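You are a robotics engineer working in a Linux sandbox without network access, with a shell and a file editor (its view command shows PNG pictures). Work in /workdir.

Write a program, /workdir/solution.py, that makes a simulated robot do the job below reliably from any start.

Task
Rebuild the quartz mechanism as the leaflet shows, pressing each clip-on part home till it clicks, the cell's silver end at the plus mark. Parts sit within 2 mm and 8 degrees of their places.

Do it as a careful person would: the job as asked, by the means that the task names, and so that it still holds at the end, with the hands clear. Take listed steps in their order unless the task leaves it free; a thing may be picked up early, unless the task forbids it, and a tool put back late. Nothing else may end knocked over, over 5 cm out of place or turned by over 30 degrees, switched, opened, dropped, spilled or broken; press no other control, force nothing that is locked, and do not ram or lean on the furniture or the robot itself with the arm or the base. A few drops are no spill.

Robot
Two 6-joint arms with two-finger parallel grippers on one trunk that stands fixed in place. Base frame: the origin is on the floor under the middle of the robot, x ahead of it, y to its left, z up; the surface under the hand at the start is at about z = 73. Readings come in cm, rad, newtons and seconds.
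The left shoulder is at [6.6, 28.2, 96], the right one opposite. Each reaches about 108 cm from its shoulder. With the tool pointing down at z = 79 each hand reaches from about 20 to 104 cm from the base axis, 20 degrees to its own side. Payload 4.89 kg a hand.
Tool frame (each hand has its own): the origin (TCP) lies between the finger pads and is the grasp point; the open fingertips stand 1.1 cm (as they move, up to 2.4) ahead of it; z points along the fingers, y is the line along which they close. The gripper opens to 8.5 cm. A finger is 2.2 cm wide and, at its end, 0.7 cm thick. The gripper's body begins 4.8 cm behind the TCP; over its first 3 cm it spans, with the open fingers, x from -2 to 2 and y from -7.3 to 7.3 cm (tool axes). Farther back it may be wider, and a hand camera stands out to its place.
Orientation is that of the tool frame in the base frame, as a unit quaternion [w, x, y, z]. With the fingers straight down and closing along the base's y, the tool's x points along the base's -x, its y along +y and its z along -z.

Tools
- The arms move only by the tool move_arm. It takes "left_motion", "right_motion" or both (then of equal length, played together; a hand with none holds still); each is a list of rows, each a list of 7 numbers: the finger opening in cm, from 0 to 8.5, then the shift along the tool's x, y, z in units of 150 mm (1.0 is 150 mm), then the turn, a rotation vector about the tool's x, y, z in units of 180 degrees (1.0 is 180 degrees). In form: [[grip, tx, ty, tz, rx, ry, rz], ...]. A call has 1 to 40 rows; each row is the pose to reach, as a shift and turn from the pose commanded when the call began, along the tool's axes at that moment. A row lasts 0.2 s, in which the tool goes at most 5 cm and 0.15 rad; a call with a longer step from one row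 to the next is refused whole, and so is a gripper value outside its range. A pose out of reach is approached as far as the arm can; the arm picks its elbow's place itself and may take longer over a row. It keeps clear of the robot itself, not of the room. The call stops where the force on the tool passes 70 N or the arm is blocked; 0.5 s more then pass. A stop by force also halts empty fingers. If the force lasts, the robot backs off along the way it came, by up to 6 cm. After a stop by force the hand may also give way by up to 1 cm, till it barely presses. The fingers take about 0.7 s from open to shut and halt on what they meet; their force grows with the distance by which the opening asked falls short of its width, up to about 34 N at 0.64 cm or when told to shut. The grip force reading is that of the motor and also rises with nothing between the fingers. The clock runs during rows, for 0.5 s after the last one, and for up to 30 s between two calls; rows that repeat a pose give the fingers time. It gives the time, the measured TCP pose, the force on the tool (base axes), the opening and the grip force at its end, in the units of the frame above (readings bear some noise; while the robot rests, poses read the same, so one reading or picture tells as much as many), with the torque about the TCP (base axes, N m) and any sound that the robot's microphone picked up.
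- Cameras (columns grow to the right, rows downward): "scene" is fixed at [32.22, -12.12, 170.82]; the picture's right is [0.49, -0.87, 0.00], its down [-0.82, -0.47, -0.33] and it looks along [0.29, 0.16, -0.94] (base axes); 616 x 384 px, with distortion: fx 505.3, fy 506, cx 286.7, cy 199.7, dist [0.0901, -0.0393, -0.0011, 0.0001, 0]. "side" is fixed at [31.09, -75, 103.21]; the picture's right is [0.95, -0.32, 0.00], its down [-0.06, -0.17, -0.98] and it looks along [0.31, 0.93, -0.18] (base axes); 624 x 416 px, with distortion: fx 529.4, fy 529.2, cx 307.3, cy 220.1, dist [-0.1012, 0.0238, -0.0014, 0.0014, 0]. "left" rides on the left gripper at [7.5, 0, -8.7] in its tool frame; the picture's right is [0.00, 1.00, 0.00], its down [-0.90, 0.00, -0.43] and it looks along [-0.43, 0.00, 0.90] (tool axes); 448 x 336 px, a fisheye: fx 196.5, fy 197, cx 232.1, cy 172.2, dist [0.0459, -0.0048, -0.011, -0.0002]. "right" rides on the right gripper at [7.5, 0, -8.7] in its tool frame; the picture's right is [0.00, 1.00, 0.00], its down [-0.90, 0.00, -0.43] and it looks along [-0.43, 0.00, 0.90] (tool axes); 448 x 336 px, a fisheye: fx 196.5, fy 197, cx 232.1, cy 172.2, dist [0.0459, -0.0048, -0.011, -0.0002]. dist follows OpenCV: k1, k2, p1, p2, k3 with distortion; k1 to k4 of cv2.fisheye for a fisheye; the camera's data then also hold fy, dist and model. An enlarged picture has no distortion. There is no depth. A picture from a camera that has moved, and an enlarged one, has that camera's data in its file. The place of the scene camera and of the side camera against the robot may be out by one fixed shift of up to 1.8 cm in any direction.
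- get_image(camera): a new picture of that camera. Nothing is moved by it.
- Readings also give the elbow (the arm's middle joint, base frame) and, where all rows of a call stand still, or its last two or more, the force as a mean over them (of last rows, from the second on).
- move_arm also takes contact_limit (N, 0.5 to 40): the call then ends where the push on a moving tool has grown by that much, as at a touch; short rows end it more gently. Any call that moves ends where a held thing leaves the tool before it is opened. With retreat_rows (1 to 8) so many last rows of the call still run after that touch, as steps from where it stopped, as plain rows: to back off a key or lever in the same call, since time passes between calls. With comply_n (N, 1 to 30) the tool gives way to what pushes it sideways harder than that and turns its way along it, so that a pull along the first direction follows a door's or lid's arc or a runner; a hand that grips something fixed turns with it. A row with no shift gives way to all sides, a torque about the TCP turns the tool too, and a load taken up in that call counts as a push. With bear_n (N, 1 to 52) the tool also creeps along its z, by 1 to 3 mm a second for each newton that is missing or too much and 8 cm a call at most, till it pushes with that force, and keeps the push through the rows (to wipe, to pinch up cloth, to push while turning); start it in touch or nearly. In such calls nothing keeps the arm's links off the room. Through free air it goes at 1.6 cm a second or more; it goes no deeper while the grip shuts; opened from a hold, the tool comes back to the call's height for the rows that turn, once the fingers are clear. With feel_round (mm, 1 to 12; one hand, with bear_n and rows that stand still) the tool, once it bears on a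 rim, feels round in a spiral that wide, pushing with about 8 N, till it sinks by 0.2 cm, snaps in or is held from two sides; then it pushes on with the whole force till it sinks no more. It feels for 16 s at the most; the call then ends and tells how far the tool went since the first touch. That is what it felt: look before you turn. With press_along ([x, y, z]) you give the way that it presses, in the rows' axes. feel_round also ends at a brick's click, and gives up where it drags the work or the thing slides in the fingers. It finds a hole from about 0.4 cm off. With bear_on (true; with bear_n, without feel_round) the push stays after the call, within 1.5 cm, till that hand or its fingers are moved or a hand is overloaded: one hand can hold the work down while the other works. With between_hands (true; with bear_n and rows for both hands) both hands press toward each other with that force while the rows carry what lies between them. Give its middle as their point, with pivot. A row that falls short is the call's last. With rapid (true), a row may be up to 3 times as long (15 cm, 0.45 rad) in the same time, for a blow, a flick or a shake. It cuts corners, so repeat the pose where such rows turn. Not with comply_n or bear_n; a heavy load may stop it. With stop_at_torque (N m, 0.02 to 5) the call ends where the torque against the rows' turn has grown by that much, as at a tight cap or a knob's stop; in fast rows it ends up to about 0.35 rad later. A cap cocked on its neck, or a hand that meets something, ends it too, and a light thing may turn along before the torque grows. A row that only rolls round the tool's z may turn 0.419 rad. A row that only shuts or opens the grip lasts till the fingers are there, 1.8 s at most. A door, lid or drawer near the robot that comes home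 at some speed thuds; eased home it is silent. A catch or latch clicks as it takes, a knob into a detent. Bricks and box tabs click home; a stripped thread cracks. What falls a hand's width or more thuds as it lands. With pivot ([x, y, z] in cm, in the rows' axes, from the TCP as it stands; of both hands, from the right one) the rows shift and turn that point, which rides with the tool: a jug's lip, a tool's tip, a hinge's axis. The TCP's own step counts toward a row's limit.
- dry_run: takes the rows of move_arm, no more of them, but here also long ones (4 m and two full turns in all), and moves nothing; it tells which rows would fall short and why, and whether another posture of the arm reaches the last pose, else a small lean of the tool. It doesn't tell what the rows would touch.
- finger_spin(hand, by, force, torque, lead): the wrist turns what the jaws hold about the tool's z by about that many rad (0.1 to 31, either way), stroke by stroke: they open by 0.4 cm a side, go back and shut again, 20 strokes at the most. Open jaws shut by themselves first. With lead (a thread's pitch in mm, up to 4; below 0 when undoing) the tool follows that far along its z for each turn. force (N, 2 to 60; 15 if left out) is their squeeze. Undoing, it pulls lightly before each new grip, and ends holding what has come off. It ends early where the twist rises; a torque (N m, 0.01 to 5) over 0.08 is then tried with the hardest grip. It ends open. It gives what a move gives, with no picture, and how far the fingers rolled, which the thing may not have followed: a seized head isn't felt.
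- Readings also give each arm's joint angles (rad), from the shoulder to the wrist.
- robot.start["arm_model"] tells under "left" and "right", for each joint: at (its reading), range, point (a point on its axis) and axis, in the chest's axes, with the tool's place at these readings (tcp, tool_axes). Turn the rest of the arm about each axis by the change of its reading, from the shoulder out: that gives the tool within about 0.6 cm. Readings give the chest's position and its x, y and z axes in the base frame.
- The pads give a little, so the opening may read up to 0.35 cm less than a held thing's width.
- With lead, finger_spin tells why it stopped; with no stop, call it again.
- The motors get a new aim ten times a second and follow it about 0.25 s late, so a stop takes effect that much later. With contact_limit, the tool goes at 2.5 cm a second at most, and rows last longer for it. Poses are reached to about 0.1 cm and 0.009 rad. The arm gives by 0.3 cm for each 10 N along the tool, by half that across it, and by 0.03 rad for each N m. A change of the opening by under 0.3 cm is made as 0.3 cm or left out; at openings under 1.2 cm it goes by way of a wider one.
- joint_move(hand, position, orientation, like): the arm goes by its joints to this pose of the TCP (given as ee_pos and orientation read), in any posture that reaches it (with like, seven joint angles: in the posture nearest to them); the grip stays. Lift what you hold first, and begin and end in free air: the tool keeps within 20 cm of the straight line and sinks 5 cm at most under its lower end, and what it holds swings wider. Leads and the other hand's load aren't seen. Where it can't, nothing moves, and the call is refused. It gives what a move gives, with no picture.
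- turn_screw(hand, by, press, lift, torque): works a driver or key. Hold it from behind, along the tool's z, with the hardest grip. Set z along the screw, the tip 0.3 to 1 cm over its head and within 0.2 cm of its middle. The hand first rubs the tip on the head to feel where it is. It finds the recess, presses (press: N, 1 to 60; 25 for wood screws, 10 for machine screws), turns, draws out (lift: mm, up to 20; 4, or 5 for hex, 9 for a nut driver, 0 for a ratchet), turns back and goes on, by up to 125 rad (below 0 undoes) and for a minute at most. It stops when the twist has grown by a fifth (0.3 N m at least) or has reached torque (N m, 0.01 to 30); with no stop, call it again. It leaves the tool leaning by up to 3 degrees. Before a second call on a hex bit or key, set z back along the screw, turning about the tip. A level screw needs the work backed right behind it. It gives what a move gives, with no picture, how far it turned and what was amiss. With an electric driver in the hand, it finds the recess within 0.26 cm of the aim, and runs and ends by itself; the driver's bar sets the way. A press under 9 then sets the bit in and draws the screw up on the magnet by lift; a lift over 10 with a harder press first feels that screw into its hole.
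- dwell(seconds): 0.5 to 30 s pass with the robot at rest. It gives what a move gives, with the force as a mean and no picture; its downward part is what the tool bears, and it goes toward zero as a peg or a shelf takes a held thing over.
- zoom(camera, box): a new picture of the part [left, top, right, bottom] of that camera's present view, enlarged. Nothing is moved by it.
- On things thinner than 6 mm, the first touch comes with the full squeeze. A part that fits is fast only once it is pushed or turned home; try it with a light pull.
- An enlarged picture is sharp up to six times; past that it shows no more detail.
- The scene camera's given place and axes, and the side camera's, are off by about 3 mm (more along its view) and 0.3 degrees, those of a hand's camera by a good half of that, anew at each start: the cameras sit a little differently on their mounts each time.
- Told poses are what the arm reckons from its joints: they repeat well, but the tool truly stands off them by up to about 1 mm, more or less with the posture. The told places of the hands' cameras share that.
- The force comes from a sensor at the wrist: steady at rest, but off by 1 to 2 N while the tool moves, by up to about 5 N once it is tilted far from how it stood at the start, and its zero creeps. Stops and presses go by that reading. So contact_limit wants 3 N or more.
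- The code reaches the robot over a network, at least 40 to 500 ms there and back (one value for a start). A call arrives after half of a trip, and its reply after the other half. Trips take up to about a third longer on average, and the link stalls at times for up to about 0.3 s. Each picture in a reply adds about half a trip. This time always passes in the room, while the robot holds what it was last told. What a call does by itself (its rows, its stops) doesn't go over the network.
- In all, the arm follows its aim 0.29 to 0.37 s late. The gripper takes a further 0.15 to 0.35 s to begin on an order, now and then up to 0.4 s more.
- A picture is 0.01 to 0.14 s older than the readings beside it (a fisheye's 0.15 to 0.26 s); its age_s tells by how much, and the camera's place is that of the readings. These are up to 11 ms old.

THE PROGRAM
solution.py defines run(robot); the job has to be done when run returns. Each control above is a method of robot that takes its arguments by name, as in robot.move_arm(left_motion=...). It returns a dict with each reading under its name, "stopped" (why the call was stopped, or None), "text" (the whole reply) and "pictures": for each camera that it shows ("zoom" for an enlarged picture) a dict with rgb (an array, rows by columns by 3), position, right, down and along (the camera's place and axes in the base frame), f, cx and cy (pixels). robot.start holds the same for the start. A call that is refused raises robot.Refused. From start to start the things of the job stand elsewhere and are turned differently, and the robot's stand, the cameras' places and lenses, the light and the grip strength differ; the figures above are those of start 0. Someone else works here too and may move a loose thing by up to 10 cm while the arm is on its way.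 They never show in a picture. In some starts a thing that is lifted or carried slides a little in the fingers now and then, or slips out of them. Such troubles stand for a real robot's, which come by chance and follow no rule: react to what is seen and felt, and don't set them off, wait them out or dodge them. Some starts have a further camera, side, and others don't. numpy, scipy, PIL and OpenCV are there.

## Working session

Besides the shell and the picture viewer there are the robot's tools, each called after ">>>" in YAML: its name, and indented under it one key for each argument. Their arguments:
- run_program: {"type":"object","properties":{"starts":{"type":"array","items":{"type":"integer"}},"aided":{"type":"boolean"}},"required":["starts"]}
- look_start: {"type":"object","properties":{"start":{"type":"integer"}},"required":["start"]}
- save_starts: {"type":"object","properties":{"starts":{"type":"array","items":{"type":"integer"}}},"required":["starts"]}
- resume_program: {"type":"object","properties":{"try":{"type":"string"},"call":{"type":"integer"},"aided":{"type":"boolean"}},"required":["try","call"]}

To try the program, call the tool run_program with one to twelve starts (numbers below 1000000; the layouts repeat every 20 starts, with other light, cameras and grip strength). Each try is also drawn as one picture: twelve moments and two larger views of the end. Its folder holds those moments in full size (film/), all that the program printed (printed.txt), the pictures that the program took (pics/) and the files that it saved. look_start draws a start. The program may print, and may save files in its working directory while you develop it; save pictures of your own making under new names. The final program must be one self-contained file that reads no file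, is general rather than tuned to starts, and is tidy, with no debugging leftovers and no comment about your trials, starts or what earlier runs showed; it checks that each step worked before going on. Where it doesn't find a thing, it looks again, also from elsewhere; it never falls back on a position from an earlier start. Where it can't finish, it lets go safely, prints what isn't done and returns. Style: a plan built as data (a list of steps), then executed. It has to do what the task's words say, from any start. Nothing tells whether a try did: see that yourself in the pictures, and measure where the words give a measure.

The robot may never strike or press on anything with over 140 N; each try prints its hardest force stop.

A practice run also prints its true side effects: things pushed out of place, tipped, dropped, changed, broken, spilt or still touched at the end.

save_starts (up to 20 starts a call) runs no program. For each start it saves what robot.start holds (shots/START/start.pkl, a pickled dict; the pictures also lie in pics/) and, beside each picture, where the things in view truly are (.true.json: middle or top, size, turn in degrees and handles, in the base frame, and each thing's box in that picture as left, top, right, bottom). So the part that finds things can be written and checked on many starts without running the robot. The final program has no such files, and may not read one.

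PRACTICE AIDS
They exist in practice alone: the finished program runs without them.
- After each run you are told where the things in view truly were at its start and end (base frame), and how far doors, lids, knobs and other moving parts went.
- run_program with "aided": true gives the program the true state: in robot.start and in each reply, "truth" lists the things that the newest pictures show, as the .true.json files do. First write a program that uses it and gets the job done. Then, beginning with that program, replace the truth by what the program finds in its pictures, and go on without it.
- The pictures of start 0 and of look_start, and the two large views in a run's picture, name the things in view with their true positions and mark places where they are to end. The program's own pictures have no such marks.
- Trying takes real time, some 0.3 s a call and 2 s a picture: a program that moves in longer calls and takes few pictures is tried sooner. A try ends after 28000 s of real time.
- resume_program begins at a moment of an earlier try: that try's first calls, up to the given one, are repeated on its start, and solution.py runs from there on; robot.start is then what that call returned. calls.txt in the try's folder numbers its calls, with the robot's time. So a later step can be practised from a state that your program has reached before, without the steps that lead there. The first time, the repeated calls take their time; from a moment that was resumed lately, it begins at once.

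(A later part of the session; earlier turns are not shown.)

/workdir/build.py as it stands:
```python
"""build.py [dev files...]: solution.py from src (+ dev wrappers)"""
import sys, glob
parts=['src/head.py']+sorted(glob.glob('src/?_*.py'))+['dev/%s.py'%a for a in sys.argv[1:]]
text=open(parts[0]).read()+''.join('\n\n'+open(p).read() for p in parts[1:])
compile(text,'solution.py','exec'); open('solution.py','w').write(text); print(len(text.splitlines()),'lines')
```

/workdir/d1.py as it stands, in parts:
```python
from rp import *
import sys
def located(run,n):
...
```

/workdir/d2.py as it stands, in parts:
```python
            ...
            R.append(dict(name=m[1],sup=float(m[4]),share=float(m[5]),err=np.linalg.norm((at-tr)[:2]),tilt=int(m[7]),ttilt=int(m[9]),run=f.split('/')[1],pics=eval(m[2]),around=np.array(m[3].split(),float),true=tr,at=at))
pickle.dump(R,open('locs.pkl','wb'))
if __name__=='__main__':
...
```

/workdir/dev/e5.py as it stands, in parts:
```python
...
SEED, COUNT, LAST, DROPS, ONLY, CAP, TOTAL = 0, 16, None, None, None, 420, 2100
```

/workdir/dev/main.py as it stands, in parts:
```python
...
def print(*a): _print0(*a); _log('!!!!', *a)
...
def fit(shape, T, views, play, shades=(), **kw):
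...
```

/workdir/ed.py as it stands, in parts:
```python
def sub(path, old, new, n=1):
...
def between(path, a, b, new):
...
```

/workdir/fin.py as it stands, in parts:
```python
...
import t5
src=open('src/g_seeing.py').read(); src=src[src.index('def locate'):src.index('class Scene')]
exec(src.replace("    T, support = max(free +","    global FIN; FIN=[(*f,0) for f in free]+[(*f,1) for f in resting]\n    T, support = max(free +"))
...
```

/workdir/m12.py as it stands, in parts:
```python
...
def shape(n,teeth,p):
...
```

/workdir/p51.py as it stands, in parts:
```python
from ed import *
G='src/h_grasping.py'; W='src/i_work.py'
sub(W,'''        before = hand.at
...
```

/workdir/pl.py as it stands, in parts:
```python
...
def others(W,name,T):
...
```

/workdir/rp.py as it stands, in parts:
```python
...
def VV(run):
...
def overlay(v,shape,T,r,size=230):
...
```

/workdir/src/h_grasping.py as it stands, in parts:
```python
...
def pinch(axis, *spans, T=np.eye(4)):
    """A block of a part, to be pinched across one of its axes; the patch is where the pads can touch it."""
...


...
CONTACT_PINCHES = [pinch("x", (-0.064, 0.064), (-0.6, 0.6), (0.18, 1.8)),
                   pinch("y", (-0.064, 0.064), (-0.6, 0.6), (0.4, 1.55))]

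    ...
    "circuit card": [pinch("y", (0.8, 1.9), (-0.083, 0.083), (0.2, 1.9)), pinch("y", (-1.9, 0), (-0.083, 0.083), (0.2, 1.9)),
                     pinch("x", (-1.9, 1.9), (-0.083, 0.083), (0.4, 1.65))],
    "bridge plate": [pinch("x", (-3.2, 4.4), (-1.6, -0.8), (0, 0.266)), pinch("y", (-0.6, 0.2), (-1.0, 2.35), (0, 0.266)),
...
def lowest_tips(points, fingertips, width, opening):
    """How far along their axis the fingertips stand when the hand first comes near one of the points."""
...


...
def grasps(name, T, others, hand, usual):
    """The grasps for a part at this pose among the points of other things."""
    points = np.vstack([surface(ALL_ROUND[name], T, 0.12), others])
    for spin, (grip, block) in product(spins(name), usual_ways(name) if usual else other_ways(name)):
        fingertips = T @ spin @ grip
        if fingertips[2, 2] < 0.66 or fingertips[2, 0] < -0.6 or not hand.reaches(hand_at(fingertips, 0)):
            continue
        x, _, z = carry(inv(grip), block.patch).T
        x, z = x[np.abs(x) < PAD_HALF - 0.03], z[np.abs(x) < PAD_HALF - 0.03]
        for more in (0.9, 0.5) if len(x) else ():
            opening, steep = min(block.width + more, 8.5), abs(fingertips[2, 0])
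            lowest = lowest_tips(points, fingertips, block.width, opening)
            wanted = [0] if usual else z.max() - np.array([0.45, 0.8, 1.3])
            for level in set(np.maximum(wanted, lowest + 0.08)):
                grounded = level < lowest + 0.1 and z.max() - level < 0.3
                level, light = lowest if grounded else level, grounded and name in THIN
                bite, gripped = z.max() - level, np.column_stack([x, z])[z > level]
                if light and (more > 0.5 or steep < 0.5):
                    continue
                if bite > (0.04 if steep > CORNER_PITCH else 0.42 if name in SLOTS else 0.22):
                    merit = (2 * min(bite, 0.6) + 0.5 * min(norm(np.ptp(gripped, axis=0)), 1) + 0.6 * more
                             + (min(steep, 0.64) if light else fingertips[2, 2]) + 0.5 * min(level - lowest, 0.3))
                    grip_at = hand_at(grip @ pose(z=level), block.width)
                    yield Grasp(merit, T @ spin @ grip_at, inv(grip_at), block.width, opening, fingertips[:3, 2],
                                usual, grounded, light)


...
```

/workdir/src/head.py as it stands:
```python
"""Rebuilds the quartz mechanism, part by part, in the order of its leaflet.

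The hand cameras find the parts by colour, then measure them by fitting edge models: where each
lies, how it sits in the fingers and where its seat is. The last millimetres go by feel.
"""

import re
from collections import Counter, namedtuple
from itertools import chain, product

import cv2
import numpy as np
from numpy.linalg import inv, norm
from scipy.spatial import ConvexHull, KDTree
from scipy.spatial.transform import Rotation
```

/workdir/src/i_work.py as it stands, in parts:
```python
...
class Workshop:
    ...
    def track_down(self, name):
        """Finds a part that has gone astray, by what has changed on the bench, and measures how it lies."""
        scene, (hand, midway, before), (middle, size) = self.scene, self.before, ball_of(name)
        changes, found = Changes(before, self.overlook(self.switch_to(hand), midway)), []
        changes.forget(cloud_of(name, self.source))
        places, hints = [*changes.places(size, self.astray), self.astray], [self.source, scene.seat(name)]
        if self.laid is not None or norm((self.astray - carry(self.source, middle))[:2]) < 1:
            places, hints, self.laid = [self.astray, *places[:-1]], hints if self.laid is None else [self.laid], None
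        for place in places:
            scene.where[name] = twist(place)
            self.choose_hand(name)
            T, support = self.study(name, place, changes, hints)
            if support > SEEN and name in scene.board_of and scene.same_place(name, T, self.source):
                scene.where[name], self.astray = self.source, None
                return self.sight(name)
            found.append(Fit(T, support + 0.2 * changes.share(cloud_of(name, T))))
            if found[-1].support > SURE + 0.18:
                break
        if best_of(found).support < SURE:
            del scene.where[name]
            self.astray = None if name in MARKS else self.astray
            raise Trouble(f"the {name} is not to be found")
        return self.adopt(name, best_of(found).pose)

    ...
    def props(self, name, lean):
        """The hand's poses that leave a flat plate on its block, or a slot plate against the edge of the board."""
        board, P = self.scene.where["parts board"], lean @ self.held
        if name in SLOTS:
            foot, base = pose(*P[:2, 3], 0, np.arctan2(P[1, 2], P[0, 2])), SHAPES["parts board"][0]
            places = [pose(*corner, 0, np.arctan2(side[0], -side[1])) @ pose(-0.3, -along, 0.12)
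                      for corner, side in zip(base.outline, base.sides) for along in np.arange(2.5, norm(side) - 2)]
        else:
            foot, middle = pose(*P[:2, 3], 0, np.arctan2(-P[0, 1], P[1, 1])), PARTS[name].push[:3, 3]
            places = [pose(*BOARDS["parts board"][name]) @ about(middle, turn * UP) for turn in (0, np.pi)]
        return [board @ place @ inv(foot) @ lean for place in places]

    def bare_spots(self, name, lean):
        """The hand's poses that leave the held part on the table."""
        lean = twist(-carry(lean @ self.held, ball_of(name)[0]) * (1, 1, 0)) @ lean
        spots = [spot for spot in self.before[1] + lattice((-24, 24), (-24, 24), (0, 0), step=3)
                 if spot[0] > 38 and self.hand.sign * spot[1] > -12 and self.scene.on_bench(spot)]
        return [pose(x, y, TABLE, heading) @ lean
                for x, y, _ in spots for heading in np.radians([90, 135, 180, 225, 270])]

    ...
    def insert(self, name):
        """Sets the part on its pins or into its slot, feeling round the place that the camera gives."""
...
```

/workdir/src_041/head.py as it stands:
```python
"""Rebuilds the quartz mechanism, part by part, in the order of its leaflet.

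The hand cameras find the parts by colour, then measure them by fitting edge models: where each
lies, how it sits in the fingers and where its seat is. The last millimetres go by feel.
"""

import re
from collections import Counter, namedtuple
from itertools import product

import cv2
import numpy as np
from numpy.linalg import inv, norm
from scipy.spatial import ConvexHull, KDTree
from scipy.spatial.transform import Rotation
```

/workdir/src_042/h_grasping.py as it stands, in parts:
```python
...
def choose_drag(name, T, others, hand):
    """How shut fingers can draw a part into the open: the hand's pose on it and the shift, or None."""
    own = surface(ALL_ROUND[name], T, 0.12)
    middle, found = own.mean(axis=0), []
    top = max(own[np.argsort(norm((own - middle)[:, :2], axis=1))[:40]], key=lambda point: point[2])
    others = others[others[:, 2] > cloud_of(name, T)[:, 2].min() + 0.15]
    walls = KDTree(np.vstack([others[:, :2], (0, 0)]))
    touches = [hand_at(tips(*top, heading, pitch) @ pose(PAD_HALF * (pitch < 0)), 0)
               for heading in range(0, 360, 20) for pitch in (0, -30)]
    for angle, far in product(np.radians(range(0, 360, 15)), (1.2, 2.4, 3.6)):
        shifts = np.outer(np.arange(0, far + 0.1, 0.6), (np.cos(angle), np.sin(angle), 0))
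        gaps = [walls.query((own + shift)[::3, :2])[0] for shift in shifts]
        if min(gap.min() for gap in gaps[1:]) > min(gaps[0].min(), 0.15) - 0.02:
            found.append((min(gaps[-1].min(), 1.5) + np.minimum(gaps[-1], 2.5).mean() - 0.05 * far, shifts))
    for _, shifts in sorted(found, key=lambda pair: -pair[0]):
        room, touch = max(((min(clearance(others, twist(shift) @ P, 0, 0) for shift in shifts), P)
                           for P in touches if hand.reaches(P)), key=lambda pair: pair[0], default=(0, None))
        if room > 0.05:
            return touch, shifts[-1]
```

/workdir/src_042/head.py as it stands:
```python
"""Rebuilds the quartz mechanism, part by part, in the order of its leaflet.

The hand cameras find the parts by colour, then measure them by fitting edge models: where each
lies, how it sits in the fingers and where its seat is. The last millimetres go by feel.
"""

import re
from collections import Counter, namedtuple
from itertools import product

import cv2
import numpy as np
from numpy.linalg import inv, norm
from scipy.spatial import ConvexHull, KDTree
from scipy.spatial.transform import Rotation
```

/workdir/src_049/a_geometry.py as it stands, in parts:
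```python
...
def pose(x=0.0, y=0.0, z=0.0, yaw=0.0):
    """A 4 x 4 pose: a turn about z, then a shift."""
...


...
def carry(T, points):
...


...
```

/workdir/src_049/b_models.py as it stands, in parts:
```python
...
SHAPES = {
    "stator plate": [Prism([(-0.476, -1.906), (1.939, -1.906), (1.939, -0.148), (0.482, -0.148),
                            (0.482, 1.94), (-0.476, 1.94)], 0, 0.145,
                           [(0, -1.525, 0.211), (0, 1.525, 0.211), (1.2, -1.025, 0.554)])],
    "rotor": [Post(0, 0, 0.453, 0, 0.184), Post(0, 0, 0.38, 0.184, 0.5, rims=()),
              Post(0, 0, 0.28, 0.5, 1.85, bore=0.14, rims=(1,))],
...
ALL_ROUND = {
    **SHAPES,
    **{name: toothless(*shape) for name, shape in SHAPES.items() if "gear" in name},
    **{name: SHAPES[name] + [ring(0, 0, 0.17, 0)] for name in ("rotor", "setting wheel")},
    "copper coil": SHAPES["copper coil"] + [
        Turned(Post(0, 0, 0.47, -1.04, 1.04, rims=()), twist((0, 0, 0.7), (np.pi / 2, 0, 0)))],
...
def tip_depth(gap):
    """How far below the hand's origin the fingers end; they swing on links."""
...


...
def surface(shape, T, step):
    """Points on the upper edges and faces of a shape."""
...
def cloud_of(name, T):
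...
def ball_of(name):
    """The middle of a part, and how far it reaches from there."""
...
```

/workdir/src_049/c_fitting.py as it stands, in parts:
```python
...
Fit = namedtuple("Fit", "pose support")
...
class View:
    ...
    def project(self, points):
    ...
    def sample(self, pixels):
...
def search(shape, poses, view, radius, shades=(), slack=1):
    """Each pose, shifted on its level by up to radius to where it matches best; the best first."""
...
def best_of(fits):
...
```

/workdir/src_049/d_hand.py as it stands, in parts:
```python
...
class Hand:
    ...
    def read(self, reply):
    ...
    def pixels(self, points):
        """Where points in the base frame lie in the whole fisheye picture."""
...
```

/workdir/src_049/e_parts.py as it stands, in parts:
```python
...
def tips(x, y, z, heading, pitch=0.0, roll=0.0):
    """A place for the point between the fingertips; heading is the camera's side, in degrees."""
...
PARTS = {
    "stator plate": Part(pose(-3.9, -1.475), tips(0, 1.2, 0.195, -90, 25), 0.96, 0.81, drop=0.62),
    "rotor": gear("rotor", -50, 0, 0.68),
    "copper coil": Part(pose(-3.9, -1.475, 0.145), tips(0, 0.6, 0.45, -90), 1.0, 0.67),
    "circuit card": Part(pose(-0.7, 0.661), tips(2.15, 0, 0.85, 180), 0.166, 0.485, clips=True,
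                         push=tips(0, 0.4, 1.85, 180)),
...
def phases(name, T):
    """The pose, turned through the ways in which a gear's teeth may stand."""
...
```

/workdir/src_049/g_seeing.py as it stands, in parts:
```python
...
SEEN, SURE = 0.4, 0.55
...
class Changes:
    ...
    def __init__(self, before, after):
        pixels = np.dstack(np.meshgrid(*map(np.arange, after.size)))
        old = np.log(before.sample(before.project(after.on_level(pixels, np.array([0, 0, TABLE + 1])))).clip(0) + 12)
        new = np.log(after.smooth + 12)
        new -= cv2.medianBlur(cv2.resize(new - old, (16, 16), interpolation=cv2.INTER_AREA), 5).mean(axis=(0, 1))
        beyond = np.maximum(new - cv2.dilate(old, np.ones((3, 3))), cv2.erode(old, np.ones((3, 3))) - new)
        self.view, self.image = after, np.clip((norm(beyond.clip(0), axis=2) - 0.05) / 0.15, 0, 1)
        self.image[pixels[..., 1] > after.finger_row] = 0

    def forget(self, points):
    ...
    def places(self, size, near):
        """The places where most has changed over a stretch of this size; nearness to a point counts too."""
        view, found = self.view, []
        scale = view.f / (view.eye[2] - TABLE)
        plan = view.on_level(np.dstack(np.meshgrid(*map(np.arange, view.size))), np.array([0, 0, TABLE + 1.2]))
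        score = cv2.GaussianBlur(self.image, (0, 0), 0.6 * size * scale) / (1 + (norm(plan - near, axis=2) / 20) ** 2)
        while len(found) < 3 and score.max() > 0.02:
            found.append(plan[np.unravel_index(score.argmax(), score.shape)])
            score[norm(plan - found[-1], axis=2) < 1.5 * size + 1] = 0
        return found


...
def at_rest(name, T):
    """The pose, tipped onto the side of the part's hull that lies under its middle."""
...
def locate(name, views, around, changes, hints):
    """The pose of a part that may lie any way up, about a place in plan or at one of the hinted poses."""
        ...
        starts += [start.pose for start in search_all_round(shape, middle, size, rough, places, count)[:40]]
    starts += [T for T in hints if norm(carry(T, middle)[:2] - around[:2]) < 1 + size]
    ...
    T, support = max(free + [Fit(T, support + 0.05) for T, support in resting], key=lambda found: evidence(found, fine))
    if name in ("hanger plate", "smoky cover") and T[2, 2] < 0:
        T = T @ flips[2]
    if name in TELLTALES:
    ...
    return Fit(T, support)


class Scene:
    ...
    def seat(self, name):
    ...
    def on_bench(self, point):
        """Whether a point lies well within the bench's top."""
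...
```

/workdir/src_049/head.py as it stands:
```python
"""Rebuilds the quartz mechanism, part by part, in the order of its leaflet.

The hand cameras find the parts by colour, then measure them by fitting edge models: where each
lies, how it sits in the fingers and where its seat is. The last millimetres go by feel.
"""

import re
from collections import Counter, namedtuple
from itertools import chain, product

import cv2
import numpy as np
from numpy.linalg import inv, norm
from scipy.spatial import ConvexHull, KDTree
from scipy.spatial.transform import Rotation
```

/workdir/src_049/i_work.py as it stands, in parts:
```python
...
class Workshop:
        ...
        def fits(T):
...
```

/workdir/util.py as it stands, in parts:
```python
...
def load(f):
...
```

```bash
cd /workdir && cat > d4.py <<'E'
from rp import *
R=pickle.load(open('locs.pkl','rb')); ims=[]; seen=set()
for r in R:
    if r['err']>=.6 and r['sup']>=.52:
        key=(r['run'],tuple(np.round(r['at'][:2]/1.5)))
        if key in seen: continue
        seen.add(key)
        try: f=[f for f in pickle.load(open(f"runs/{r['run']}/fits.pkl",'rb')) if f[0]==-r['pics'][0]][0]
        except Exception as e: continue
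        im=np.ascontiguousarray(overlay(VV(r['run'])[r['pics'][1]],ALL_ROUND[r['name']],f[2],ball_of(r['name'])[1]+1.2,200))
        cv2.putText(im,f"{r['name'][:6]} {r['sup']} s{r['share']} e{r['err']:.1f}",(2,14),0,.45,(255,255,0)); cv2.putText(im,f"z{cloud_of(r['name'],f[2])[:,2].min():.2f} {r['run'][:3]+r['run'][9:]} {r['pics'][0]}",(2,194),0,.45,(255,255,0)); ims.append(im)
ims+= [ims[0]*0]*(-len(ims)%6)
cv2.imwrite('v/a.png',np.vstack([np.hstack(ims[i:i+6]) for i in range(0,len(ims),6)])[...,::-1])
E
python3 d4.py
```

```text
(no output)
```

View /workdir/v/a.png

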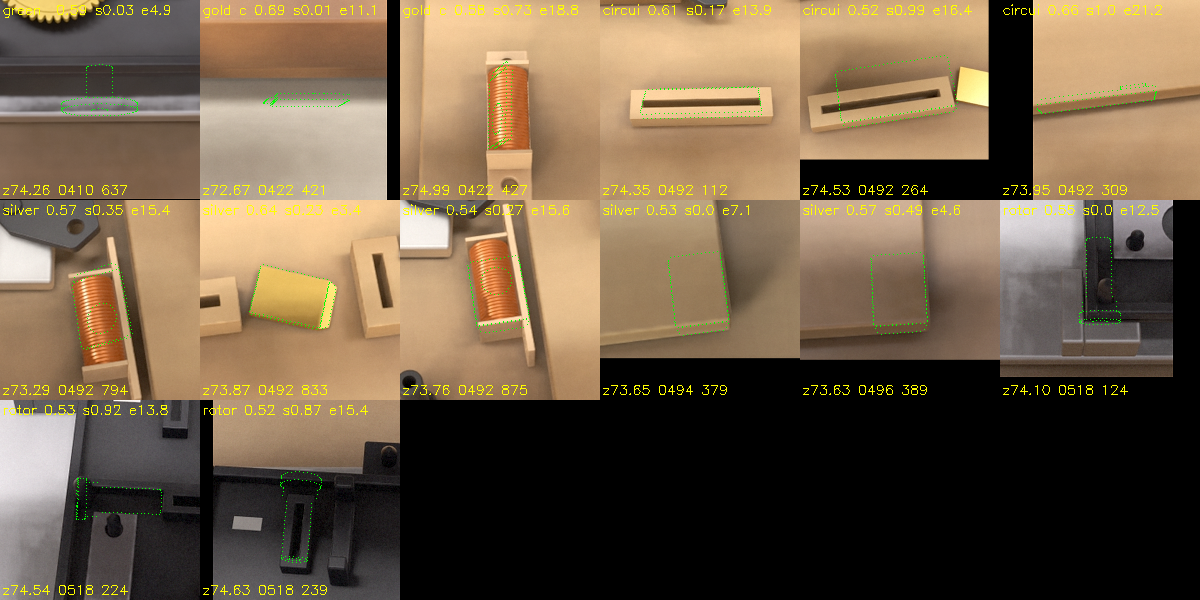

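```bash
cd /workdir && cat > p52.py <<'E'
from ed import *
G='src/h_grasping.py'; W='src/i_work.py'; S='src/g_seeing.py'
sub(S,'''        self.image[pixels[..., 1] > after.finger_row] = 0
''','''        glare = np.minimum(np.exp(old) - 12, after.smooth).min(axis=2) > 225
        self.image[glare | (pixels[..., 1] > after.finger_row)] = 0
''')
sub(S,"while len(found) < 3 and score.max() > 0.02:","while len(found) < 4 and score.max() > 0.02:")
sub(S,'''    if name in ("hanger plate", "smoky cover") and T[2, 2] < 0:
''','''    if PARTS[name].teeth:
        toothed = [SHAPES[name][0], *shape[1:]]
        T, support = best_of([Fit(T, support)] + [fit(toothed, P, fine, [0.2] * 3 + [0.15] * 3, reaches=(3, 2, 2, 1.5))
                                                  for P in phases(name, T) + phases(name, at_rest(name, T))])
    if name in ("hanger plate", "smoky cover") and T[2, 2] < 0:
''')
between(W,"        places, hints = [*changes.places(","        for place in places:",'''        source, hints = carry(self.source, middle), [self.source, scene.seat(name)]
        places = [*changes.places(size, self.astray), self.astray]
        if self.laid is not None or norm((self.astray - source)[:2]) < 1:
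            places, hints, self.laid = [self.astray, *places[:-1]], hints if self.laid is None else [self.laid], None
        if 1 < norm((self.astray - source)[:2]) < 10:
            places.insert(2, source)
''')
sub(W,'''            if found[-1].support > SURE + 0.18:
                break
        if best_of(found).support < SURE:''','''            if found[-1].support > SURE + 0.2:
                break
        if best_of(found).support < SURE + 0.1:''')
sub(G,'''    points = np.vstack([surface(ALL_ROUND[name], T, 0.12), others])
''','''    own = surface(ALL_ROUND[name], T, 0.12)
    points, tall = np.vstack([own, others]), others[others[:, 2] > own[:, 2].min() + 0.45]
''')
sub(G,'''                if light and (more > 0.5 or steep < 0.5):
''','''                if light and (more > 0.5 or steep < 0.5
                              or lowest_tips(tall, fingertips, block.width, opening) > lowest - 0.25):
''')
sub(W,'''            places = [pose(*corner, 0, np.arctan2(side[0], -side[1])) @ pose(-0.3, -along, 0.12)
''','''            x, _, z = cloud_of(name, inv(foot) @ P).T
            off = max(x[z < 1.05].max(), 0.3)
            places = [pose(*corner, 0, np.arctan2(side[0], -side[1])) @ pose(-off, -along, 0.12)
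''')
sub(W,'''                 if spot[0] > 38 and self.hand.sign * spot[1] > -12 and self.scene.on_bench(spot)]''','''                 if 32 < norm(spot[:2] - self.hand.pivot) < 74 and spot[0] > 38 and self.hand.sign * spot[1] > -12
                 and self.scene.on_bench(spot)]''')
E
python3 p52.py && python3 d1.py 051_start8 420 | tail -2 && cat > d5.py <<'E'
from rp import *
import sys
R=pickle.load(open('locs.pkl','rb'))
class C:
    def share(s,p): return 1
for r in [r for r in R if r['name']==sys.argv[1] and r['run'][:3]=='051'][int(sys.argv[2])::int(sys.argv[3])]:
    V=[VV(r['run'])[p] for p in r['pics']]; T,s=locate(r['name'],V,r['around'],C(),[])
    print(r['name'],r['run'],'old',r['sup'],r['tilt'],round(r['err'],1),'new',round(s,2),round(np.degrees(np.arccos(T[2,2].clip(-1,1)))),norm((carry(T,ball_of(r['name'])[0])-r['true'])[:2]).round(1),'true tilt',r['ttilt'],flush=True)
E
(python3 d5.py "green gear" 0 2 & python3 d5.py "white gear" 0 1; wait)
```

```text
m1.19 w3.80 op4.3 GL pitch -42 roll 0 LAY P c0.16 pitch 36 roll 0 tilt 12 drop 0.00 0.10675168037414551
31 1.381047010421753
white gear 051_start1 old 0.66 2 0.1 new 0.85 0 0.1 true tilt 0
green gear 051_start1 old 0.48 5 0.0 new 0.49 4 0.0 true tilt 0
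white gear 051_start1 old 0.05 0 5.9 new 0.05 0 5.9 true tilt 0
green gear 051_start1 old 0.27 0 16.9 new 0.29 7 16.9 true tilt 0
white gear 051_start1 old 0.59 0 0.1 new 0.65 1 0.1 true tilt 0
green gear 051_start10 old 0.53 4 0.0 new 0.58 0 0.0 true tilt 0
white gear 051_start1 old 0.09 0 14.4 new 0.08 0 13.7 true tilt 0
white gear 051_start1 old 0.62 0 0.1 new 0.73 1 0.1 true tilt 0
green gear 051_start10 old 0.48 73 12.8 new 0.47 74 12.8 true tilt 0
white gear 051_start10 old 0.64 2 0.0 new 0.79 0 0.0 true tilt 0
green gear 051_start14 old 0.52 3 0.0 new 0.51 2 0.0 true tilt 0
white gear 051_start14 old 0.58 2 0.1 new 0.76 0 0.1 true tilt 0
green gear 051_start14 old 0.06 5 4.1 new 0.13 0 4.1 true tilt 0
white gear 051_start16 old 0.74 119 0.1 new 0.74 119 0.1 true tilt 119
white gear 051_start16 old 0.62 0 0.1 new 0.79 0 0.1 true tilt 0
green gear 051_start16 old 0.54 6 0.1 new 0.53 6 0.1 true tilt 0
white gear 051_start8 old 0.57 0 0.0 new 0.87 0 0.0 true tilt 0
green gear 051_start16 old 0.51 7 0.1 new 0.53 7 0.1 true tilt 0
green gear 051_start16 old 0.1 0 23.0 new 0.1 0 23.1 true tilt 0
green gear 051_start8 old 0.49 111 16.2 new 0.52 111 16.3 true tilt 0
green gear 051_start8 old 0.38 115 6.6 new 0.41 111 6.5 true tilt 0
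```

```bash
cd /workdir && cat > d6.py <<'E'
from d1 import *
name,T,pics=located('051_start16',376); V=[VV('051_start16')[p] for p in pics]
a=np.hstack([overlay(x,ALL_ROUND[name],T,1.3,380) for x in V])
cv2.imwrite('v/a.png',a[...,::-1])
E
python3 d6.py; sed -n '/^ c42[2-9] /p;/^ c43[01] /p' runs/051_start8/log.txt | cut -c1-150; grep -A0 "GRASP circuit" runs/051_start8/log.txt | sed -n 9,9p
```

```text
 c422 t1202 r n13 g4.30  -> [53.55, 1.12, 80.64] gap 4.37 F [-2.1, -0.1, -1.4] 
 c423 t1203 r n1 g4.30  -> [53.54, 1.12, 80.59] gap 4.37 F [-1.89, 0.0, -1.21] 
 c424 t1206 r n13 g4.30 con4.0 -> [54.04, -2.56, 76.44] gap 4.37 F [-2.0, 0.3, -1.1] 
 c425 t1208 r n3 g4.30  -> [54.04, -2.55, 76.45] gap 4.37 F [-1.97, 0.13, -1.01] 
 c426 t1210 r n3 g4.30 con4.0 -> [54.19, -3.39, 75.48] gap 4.37 F [-1.6, 0.3, -1.1] 
 c427 t1211 r n1 g4.30 con3.0 -> [54.2, -3.38, 75.33] gap 4.37 F [-1.7, -0.2, -0.6] stopped in row 1 (right hand): the force on the tool changed by as
 c428 t1212 r n3 g4.30  -> [54.22, -3.37, 75.32] gap 4.39 F [-2.73, -1.86, 6.28] 
 c429 t1214 r n2 g3.80  -> [54.19, -3.29, 75.37] gap 3.8 F [-3.85, -1.06, 7.88] 
 c430 t1216 r n3 g3.80  -> [54.2, -3.45, 77.55] gap 3.61 F [-1.7, 0.1, -1.9] 
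   GRASP circuit card merit 2.32 w 3.80 op 4.70 usual False grounded False light False at [54.17 -2.23 75.68] head -156 pitch 28 roll 0 lay 0.16 0s
```

View /workdir/v/a.png

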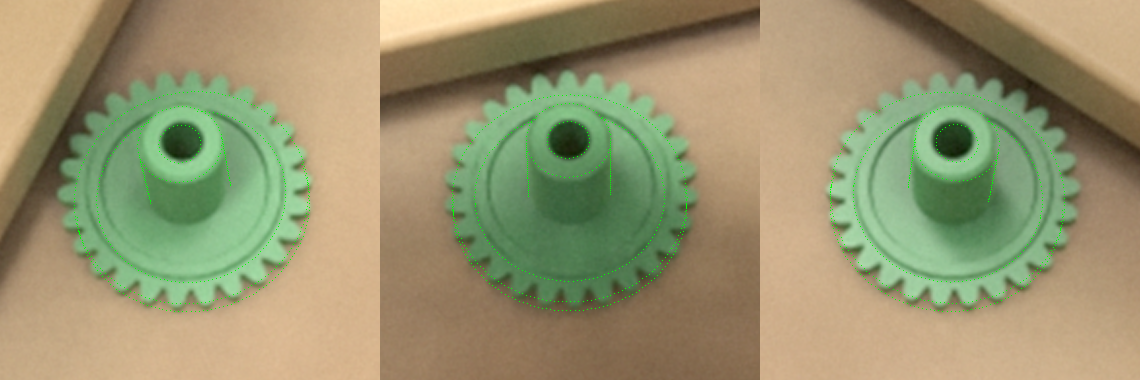

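```bash
cd /workdir && cat > d7.py <<'E'
from d1 import *
for run,n in (('051_start16',376),):
    name,T,pics=located(run,n); T=at_rest(name,T)
    for p in pics:
        v=VV(run)[p]; T2=search([SHAPES[name][1]],[T],v,.2)[0].pose
        a=np.linspace(0,2*np.pi,720,endpoint=False)
        s=v.sample(v.project(carry(T2,np.c_[.8*np.cos(a),.8*np.sin(a),0*a+.1]))[None])[0]@(-1,1,0)
        F=np.abs(np.fft.rfft(s)); print(10+np.argsort(-F[10:60])[:3])
        r=np.arange(.3,.95,.025); prof=[v.sample(v.project(carry(T2,np.c_[k*np.cos(a),k*np.sin(a),0*a+.135]))[None])[0][:,1].mean() for k in r]; print(dict(zip(r.round(3).tolist(),np.round(prof).tolist())))
E
python3 d7.py; cat > d8.py <<'E'
from rp import *
rows=[]
for d in sorted(glob.glob('runs/04[6-9]*')+glob.glob('runs/05*')):
    try: fs={-f[0]:f for f in pickle.load(open(d+'/fits.pkl','rb')) if f[0]<0}
    except Exception: continue
    L=open(d+'/log.txt').read().split('\n'); T=None
    for i,l in enumerate(L):
        m=re.match(r'\s+LOCATE (.*?) pics \[(\d+).*TRUE \(\[(.*?)\], (\d+)',l)
        if m and int(m[2]) in fs: T=fs[int(m[2])][2]; tt=int(m[4])
        m=re.match(r'\s+GRASP (.*?) merit \S+ w (\S+) .*light True at \[(.*?)\] head (\S+) pitch (\S+) roll (\S+)',l)
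        if m and T is not None and 'push' not in L[i+1] and 'push' not in L[i-1] and float(m[2]) not in (1.8,1.9):
            P=tips(*np.array(m[3].split(),float),float(m[4]),float(m[5]),float(m[6])); w=float(m[2])
            c=min((carry(P,(s*1.1,0,-tip_depth(w))) for s in (-1,1)),key=lambda p:p[2]); loc=carry(inv(T),c)
            blk='\n'.join(L[i+1:i+22]); res=re.search(r'left_behind (\w+)|(missed)|(left the tool)|(met some)|(blocked)',blk)
            F=re.search(rf'n2 g{w:.2f}.*gap (\S+) F \[(.*?)\]',blk)
            rows.append((m[1][:6],tt,int(float(m[5])),loc.round(2).tolist(),round(c[2],2),F and F[1],F and F[2],res and 'OK'*(res[1]=='False') or (res and res[0]),d[5:8]+d[14:]))
for r in sorted(rows,key=lambda r:(r[0][:2] if r[0][0] in 'ch' else 'x',r[-2]!='OK',r[1])): print(*r)
E
python3 d8.py
```

```text
[26 25 52]
{0.3: 128.0, 0.325: 133.0, 0.35: 136.0, 0.375: 140.0, 0.4: 144.0, 0.425: 149.0, 0.45: 153.0, 0.475: 159.0, 0.5: 164.0, 0.525: 165.0, 0.55: 157.0, 0.575: 149.0, 0.6: 160.0, 0.625: 166.0, 0.65: 157.0, 0.675: 151.0, 0.7: 163.0, 0.725: 167.0, 0.75: 159.0, 0.775: 148.0, 0.8: 141.0, 0.825: 135.0, 0.85: 125.0, 0.875: 114.0, 0.9: 113.0, 0.925: 118.0}
[26 25 27]
{0.3: 88.0, 0.325: 92.0, 0.35: 96.0, 0.375: 100.0, 0.4: 104.0, 0.425: 109.0, 0.45: 114.0, 0.475: 120.0, 0.5: 126.0, 0.525: 128.0, 0.55: 120.0, 0.575: 116.0, 0.6: 127.0, 0.625: 133.0, 0.65: 131.0, 0.675: 128.0, 0.7: 133.0, 0.725: 135.0, 0.75: 130.0, 0.775: 122.0, 0.8: 116.0, 0.825: 110.0, 0.85: 103.0, 0.875: 95.0, 0.9: 92.0, 0.925: 94.0}
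[26 25 28]
{0.3: 116.0, 0.325: 120.0, 0.35: 125.0, 0.375: 130.0, 0.4: 134.0, 0.425: 139.0, 0.45: 144.0, 0.475: 149.0, 0.5: 154.0, 0.525: 158.0, 0.55: 154.0, 0.575: 147.0, 0.6: 157.0, 0.625: 162.0, 0.65: 149.0, 0.675: 150.0, 0.7: 163.0, 0.725: 165.0, 0.75: 155.0, 0.775: 144.0, 0.8: 136.0, 0.825: 129.0, 0.85: 117.0, 0.875: 107.0, 0.9: 106.0, 0.925: 110.0}
circui 76 -41 [-0.0, -0.32, 1.87] 74.14 3.81 -3.18, 4.22, 9.27 left_behind pic 0490
circui 76 -31 [-0.04, 0.16, 1.51] 73.36 3.89 -0.63, -2.71, 5.95 left_behind pic 0518
circui 76 -43 [0.01, 0.05, 0.53] 73.05 3.8 -0.22, -1.69, 7.02 left the tool 0518
circui 90 -42 [0.02, -0.08, 1.65] 73.04 3.81 1.42, -1.08, 15.96 left_behind pic 0492
circui 90 -42 [0.02, -0.05, 1.65] 73.04 3.81 1.58, -0.99, 15.85 left_behind pic 0492
circui 90 -43 [3.2, 0.04, 0.67] 73.14 3.81 -3.47, 0.24, 10.11 None 0492
circui 90 30 [0.03, -0.08, 1.39] 73.03 3.81 -3.47, 0.24, 10.11 left_behind pic 0492
circui 90 -42 [-0.03, -0.06, 0.85] 73.02 3.81 0.08, -1.21, 12.31 left_behind pic 0492
circui 90 30 [-0.03, -0.01, 1.04] 72.99 3.81 -0.4, -1.31, 11.83 left_behind pic 0492
circui 90 -40 [-1.74, -0.11, 1.74] 75.23 0.19 1.54, -1.49, 4.35 left_behind pic 0492
circui 90 -42 [-0.04, -0.13, 1.64] 73.04 3.8 -3.85, -1.06, 7.88 left_behind pic 0518
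circui 90 30 [-0.03, -0.11, 1.78] 73.03 3.73 -2.2, -0.79, 8.2 left the tool 0518
hanger 0 -48 [-0.25, 0.98, 0.11] 74.04 3.01 -3.48, 2.55, 7.65 left_behind pic 0492
hanger 0 -36 [-0.02, 0.94, 0.17] 73.03 2.99 -0.61, -0.09, 10.73 left the tool 0494
hanger 0 -36 [-0.01, -0.07, 0.17] 73.04 2.99 -1.02, 1.16, 8.04 left_behind pic 0494
hanger 0 -36 [-0.2, 1.76, -0.3] 74.5 None None None 0497
hanger 21 -44 [0.61, 1.06, 0.05] 74.3 3.12 -0.75, -0.78, 4.48 left_behind pic 0496
hanger 21 -44 [0.61, 1.01, 0.08] 74.31 3.04 -1.09, -0.85, 4.46 left_behind pic 0496
hanger 153 -38 [-0.02, 1.88, -0.16] 73.05 2.99 -0.72, 2.09, 10.03 left_behind pic 0494
silver 85 -48 [0.09, -0.03, 1.4] 73.01 1.19 -2.11, -2.15, 10.85 left_behind pic 0490
gold c 85 36 [-0.14, -0.01, 1.46] 73.01 1.19 -0.68, 1.38, 9.89 left_behind pic 0490
gold c 85 -48 [-0.02, -0.04, 1.45] 74.03 1.21 -4.44, 0.23, 9.93 left_behind pic 0492
gold c 85 -48 [-0.06, -0.0, 1.54] 74.01 1.21 -3.98, 1.64, 8.25 left_behind pic 0492
gold c 85 -38 [0.02, -0.02, 1.5] 74.1 1.21 -4.09, 0.4, 9.42 left_behind pic 0492
gold c 85 36 [-0.06, -0.04, 1.51] 74.03 1.21 -0.86, 1.58, 8.45 left_behind pic 0492
gold c 85 -38 [-0.03, -0.07, 1.48] 74.03 1.24 -4.47, 0.05, 9.45 left_behind pic 0492
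gold c 85 -47 [-0.09, 0.08, 1.35] 74.09 1.21 1.14, -1.54, 12.42 left_behind pic 0492
gold c 85 -42 [-0.05, 0.0, 0.83] 73.03 1.21 1.49, -0.57, 12.15 left_behind pic 0492
gold c 85 36 [-0.04, -0.01, 1.34] 73.04 1.21 1.67, -0.46, 11.12 left_behind pic 0492
gold c 85 -36 [-0.13, -0.0, 1.25] 73.0 1.21 1.8, -0.23, 10.46 left_behind pic 0492
gold c 85 -48 [-0.16, 0.0, 1.4] 73.01 1.21 -1.27, 1.25, 8.17 left_behind pic 0492
gold c 85 36 [-0.06, -0.04, 1.48] 74.01 1.21 -4.61, 0.54, 9.18 left_behind pic 0492
gold c 85 34 [-0.21, -0.04, 0.35] 73.79 1.24 0.23, -1.01, 13.78 left_behind pic 0492
gold c 85 36 [-0.15, -0.0, 1.49] 74.01 1.21 -4.3, 1.99, 8.99 left_behind pic 0492
gold c 85 -48 [-0.03, -0.05, 1.42] 74.02 1.21 -1.94, 2.15, 8.38 left_behind pic 0492
gold c 85 36 [-0.07, 0.0, 1.3] 74.04 1.21 0.53, 0.07, 14.16 left_behind pic 0492
gold c 85 36 [0.0, 0.0, 0.56] 73.04 1.21 1.57, 0.46, 11.26 left_behind pic 0492
gold c 85 -38 [0.02, 0.02, 1.51] 73.12 1.27 -2.23, -2.63, 12.78 left_behind pic 0492
gold c 85 36 [0.04, 0.0, 1.56] 73.14 1.21 -2.27, 0.66, 12.32 left_behind pic 0492
gold c 85 -35 [-0.67, -0.02, -0.65] 73.27 None None met some 0492
silver 85 -36 [-0.1, -0.03, 1.18] 73.04 1.19 -1.74, -1.61, 7.2 left_behind pic 0494
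silver 85 -48 [0.01, 0.06, 1.4] 73.0 1.19 -1.23, -0.49, 7.56 left_behind pic 0494
silver 85 36 [0.04, 0.04, 1.49] 73.03 1.19 -2.83, -0.51, 10.53 left_behind pic 0494
silver 85 -46 [-0.11, 0.08, 0.89] 73.09 1.29 -3.75, -0.45, 10.06 left_behind pic 0494
silver 85 -38 [-0.01, 0.04, 1.49] 73.07 1.19 -0.14, -0.73, 7.2 left_behind pic 0494
silver 85 36 [0.03, 0.05, 1.47] 74.02 1.19 -1.44, 0.17, 10.05 left_behind pic 0494
gold c 85 -48 [-0.02, 0.04, 1.41] 73.0 1.19 -0.22, -0.24, 6.31 left_behind pic 0494
silver 85 -34 [0.14, -0.01, 1.83] 73.06 1.28 -1.91, -1.03, 9.11 left_behind pic 0496
silver 85 -36 [0.14, 0.01, 1.47] 73.03 1.2 -0.02, 0.84, 9.1 left_behind pic 0496
gold c 85 -48 [-0.04, 0.04, 1.44] 73.03 1.2 -4.19, -1.45, 4.55 left_behind pic 0496
silver 85 35 [0.11, 0.05, 1.38] 73.97 1.28 -2.06, -0.83, 7.31 left_behind pic 0497
silver 85 -36 [0.06, 0.03, 1.21] 74.04 1.2 -1.26, -1.81, 8.47 left_behind pic 0497
silver 85 -36 [0.14, 0.01, 1.24] 73.0 1.2 -1.35, -1.79, 8.5 left_behind pic 0497
silver 85 36 [0.05, 0.03, 1.35] 73.04 1.2 -0.12, -2.55, 8.04 left_behind pic 0497
silver 85 -48 [-0.04, 0.05, 0.91] 73.04 1.2 -0.36, -2.09, 6.77 left_behind pic 0497
silver 85 36 [-0.03, 0.03, 0.57] 73.03 1.2 -0.45, -1.75, 8.32 left_behind pic 0497
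silver 85 -48 [-0.01, 0.01, 0.46] 73.03 1.2 -0.12, -2.26, 6.62 left_behind pic 0497
silver 85 -36 [0.05, 0.04, 1.25] 73.0 1.2 -1.5, -1.69, 8.39 left_behind pic 0497
silver 85 36 [0.05, 0.03, 1.36] 73.04 1.2 -0.77, -1.34, 8.49 left_behind pic 0497
silver 85 36 [-0.09, 0.04, 0.58] 73.04 1.24 -0.72, -2.01, 7.92 left the tool 0497
gold c 85 36 [0.05, -0.03, 0.56] 74.04 1.2 -1.92, -1.31, 10.33 left_behind pic 0497
gold c 85 -48 [-0.16, -0.0, 1.39] 73.01 1.2 -2.04, 1.96, 9.77 left_behind pic 0497
silver 90 -42 [-0.03, -0.01, 1.53] 72.99 1.16 -3.53, -1.84, 9.67 left_behind pic 0490
silver 90 -42 [0.09, -0.04, 1.55] 73.03 1.2 1.15, -0.54, 9.78 left_behind pic 0496
silver 90 -31 [0.15, 0.74, 2.29] 74.08 None None None 0496
silver 90 -42 [0.04, -0.02, 1.54] 74.01 1.2 1.0, 2.12, 9.0 left_behind pic 0496
silver 90 -42 [0.1, -0.03, 1.55] 74.04 1.2 1.22, 0.0, 9.35 left_behind pic 0496
silver 90 -48 [-0.23, -0.01, 1.39] 74.03 1.24 -0.61, -1.13, 6.47 left_behind pic 0496
silver 90 -42 [0.05, -0.02, 1.54] 74.04 1.2 1.1, -1.4, 8.9 left_behind pic 0496
gold c 90 -42 [-0.12, -0.03, 1.6] 74.03 1.2 -2.32, 1.26, 8.25 left_behind pic 0518
gold c 113 -43 [-0.17, 0.02, 0.59] 74.88 1.2 -6.68, -5.27, 4.79 left_behind pic 0496
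```

```bash
cd /workdir && sed -i "s/res=re.search(r'left_behind/res=re.search(r'GRASP left_behind/; s/^for r in sorted(rows.*/import collections\nD=collections.defaultdict(list)\nfor r in rows: D[(r[0][:2] if r[0][0] in 'ch' else 'co',r[1],r[-2]=='OK')].append((r[2],r[3][2 if r[0][0]!='h' else 1],r[5]))\nfor k in sorted(D): print(k,' '.join(f'{p}:{z}:{g}' for p,z,g in sorted(D[k],key=lambda t:t[1])))/" d8.py && python3 d8.py
```

```text
('ci', 76, False) -43:0.53:3.8 -31:1.51:3.89
('ci', 76, True) -41:1.87:3.81
('ci', 90, False) -43:0.67:3.81 -42:1.64:3.8 -42:1.65:3.81 -42:1.65:3.81 30:1.78:3.73
('ci', 90, True) -42:0.85:3.81 30:1.04:3.81 30:1.39:3.81 -40:1.74:0.19
('co', 85, False) -35:-0.65:None 34:0.35:1.24 36:0.58:1.24 -42:0.83:1.21 35:1.38:1.28 -38:1.5:1.21 -38:1.51:1.27 -34:1.83:1.28
('co', 85, True) -48:0.46:1.2 36:0.56:1.21 36:0.56:1.2 36:0.57:1.2 -46:0.89:1.29 -48:0.91:1.2 -36:1.18:1.19 -36:1.21:1.2 -36:1.24:1.2 -36:1.25:1.21 -36:1.25:1.2 36:1.3:1.21 36:1.34:1.21 -47:1.35:1.21 36:1.35:1.2 36:1.36:1.2 -48:1.39:1.2 -48:1.4:1.19 -48:1.4:1.21 -48:1.4:1.19 -48:1.41:1.19 -48:1.42:1.21 -48:1.44:1.2 -48:1.45:1.21 36:1.46:1.19 36:1.47:1.19 -36:1.47:1.2 -38:1.48:1.24 36:1.48:1.21 36:1.49:1.21 36:1.49:1.19 -38:1.49:1.19 36:1.51:1.21 -48:1.54:1.21 36:1.56:1.21
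('co', 90, False) -42:1.54:1.2 -42:1.54:1.2 -42:1.6:1.2 -31:2.29:None
('co', 90, True) -48:1.39:1.24 -42:1.53:1.16 -42:1.55:1.2 -42:1.55:1.2
('co', 113, True) -43:0.59:1.2
('ha', 0, False) -36:0.94:2.99 -36:1.76:None
('ha', 0, True) -36:-0.07:2.99 -48:0.98:3.01
('ha', 21, False) -44:1.01:3.04 -44:1.06:3.12
('ha', 153, True) -38:1.88:2.99
```

```bash
cd /workdir && cat > p53.py <<'E'
from ed import *
G='src/h_grasping.py'; W='src/i_work.py'; S='src/g_seeing.py'
between(S,"    if PARTS[name].teeth:\n        toothed",'    if name in ("hanger plate", "smoky cover") and','''    if PARTS[name].teeth:
        toothed = [SHAPES[name][0], *shape[2:]]
        starts = [P for Q in (T, at_rest(name, T)) for P in phases(name, Q)]
        T, support = best_of([Fit(T, support)] + [fit(toothed, P, fine, [0.2] * 3 + [0.1] * 3) for P in starts])
''')
sub(G,'pinch("y", (-0.064, 0.064), (-0.6, 0.6), (0.4, 1.55))','pinch("y", (-0.064, 0.064), (-0.6, 0.6), (0.5, 1.4))')
sub(G,'pinch("x", (-1.9, 1.9), (-0.083, 0.083), (0.4, 1.65))','pinch("x", (-1.9, 1.9), (-0.083, 0.083), (0.5, 1.3))')
E
python3 p53.py; (python3 d5.py "green gear" 0 4 & python3 d5.py "green gear" 2 4; wait); python3 d1.py 051_start8 420 | tail -2
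```

```text
green gear 051_start1 old 0.27 0 16.9 new 0.29 7 16.9 true tilt 0
green gear 051_start1 old 0.48 5 0.0 new 0.92 0 0.0 true tilt 0
green gear 051_start10 old 0.53 4 0.0 new 0.81 0 0.0 true tilt 0
green gear 051_start10 old 0.48 73 12.8 new 0.45 74 13.0 true tilt 0
green gear 051_start14 old 0.06 5 4.1 new 0.12 0 4.0 true tilt 0
green gear 051_start14 old 0.52 3 0.0 new 0.8 0 0.0 true tilt 0
green gear 051_start16 old 0.51 7 0.1 new 0.88 1 0.1 true tilt 0
green gear 051_start16 old 0.54 6 0.1 new 0.87 0 0.1 true tilt 0
green gear 051_start8 old 0.49 111 16.2 new 0.48 87 15.5 true tilt 0
green gear 051_start16 old 0.1 0 23.0 new 0.12 0 23.1 true tilt 0
green gear 051_start8 old 0.38 115 6.6 new 0.44 111 6.5 true tilt 0
m1.23 w3.80 op4.3 GL pitch -42 roll -0 LAY  c0.76 pitch -36 roll 0 tilt 96 drop 0.00 0.09210586547851562
31 1.3574094772338867
```

```bash
cd /workdir && cat > dev/f3.py <<'E'
DROPS = ['rotor', 'circuit card', 'bridge plate', 'silver contact', 'gold contact', 'hanger plate', 'setting wheel']; SEED = 7; TOTAL = 2400; CAP = 500
E
python3 build.py main e5 f3; cp -r src src_052
```

```text
2391 lines
```

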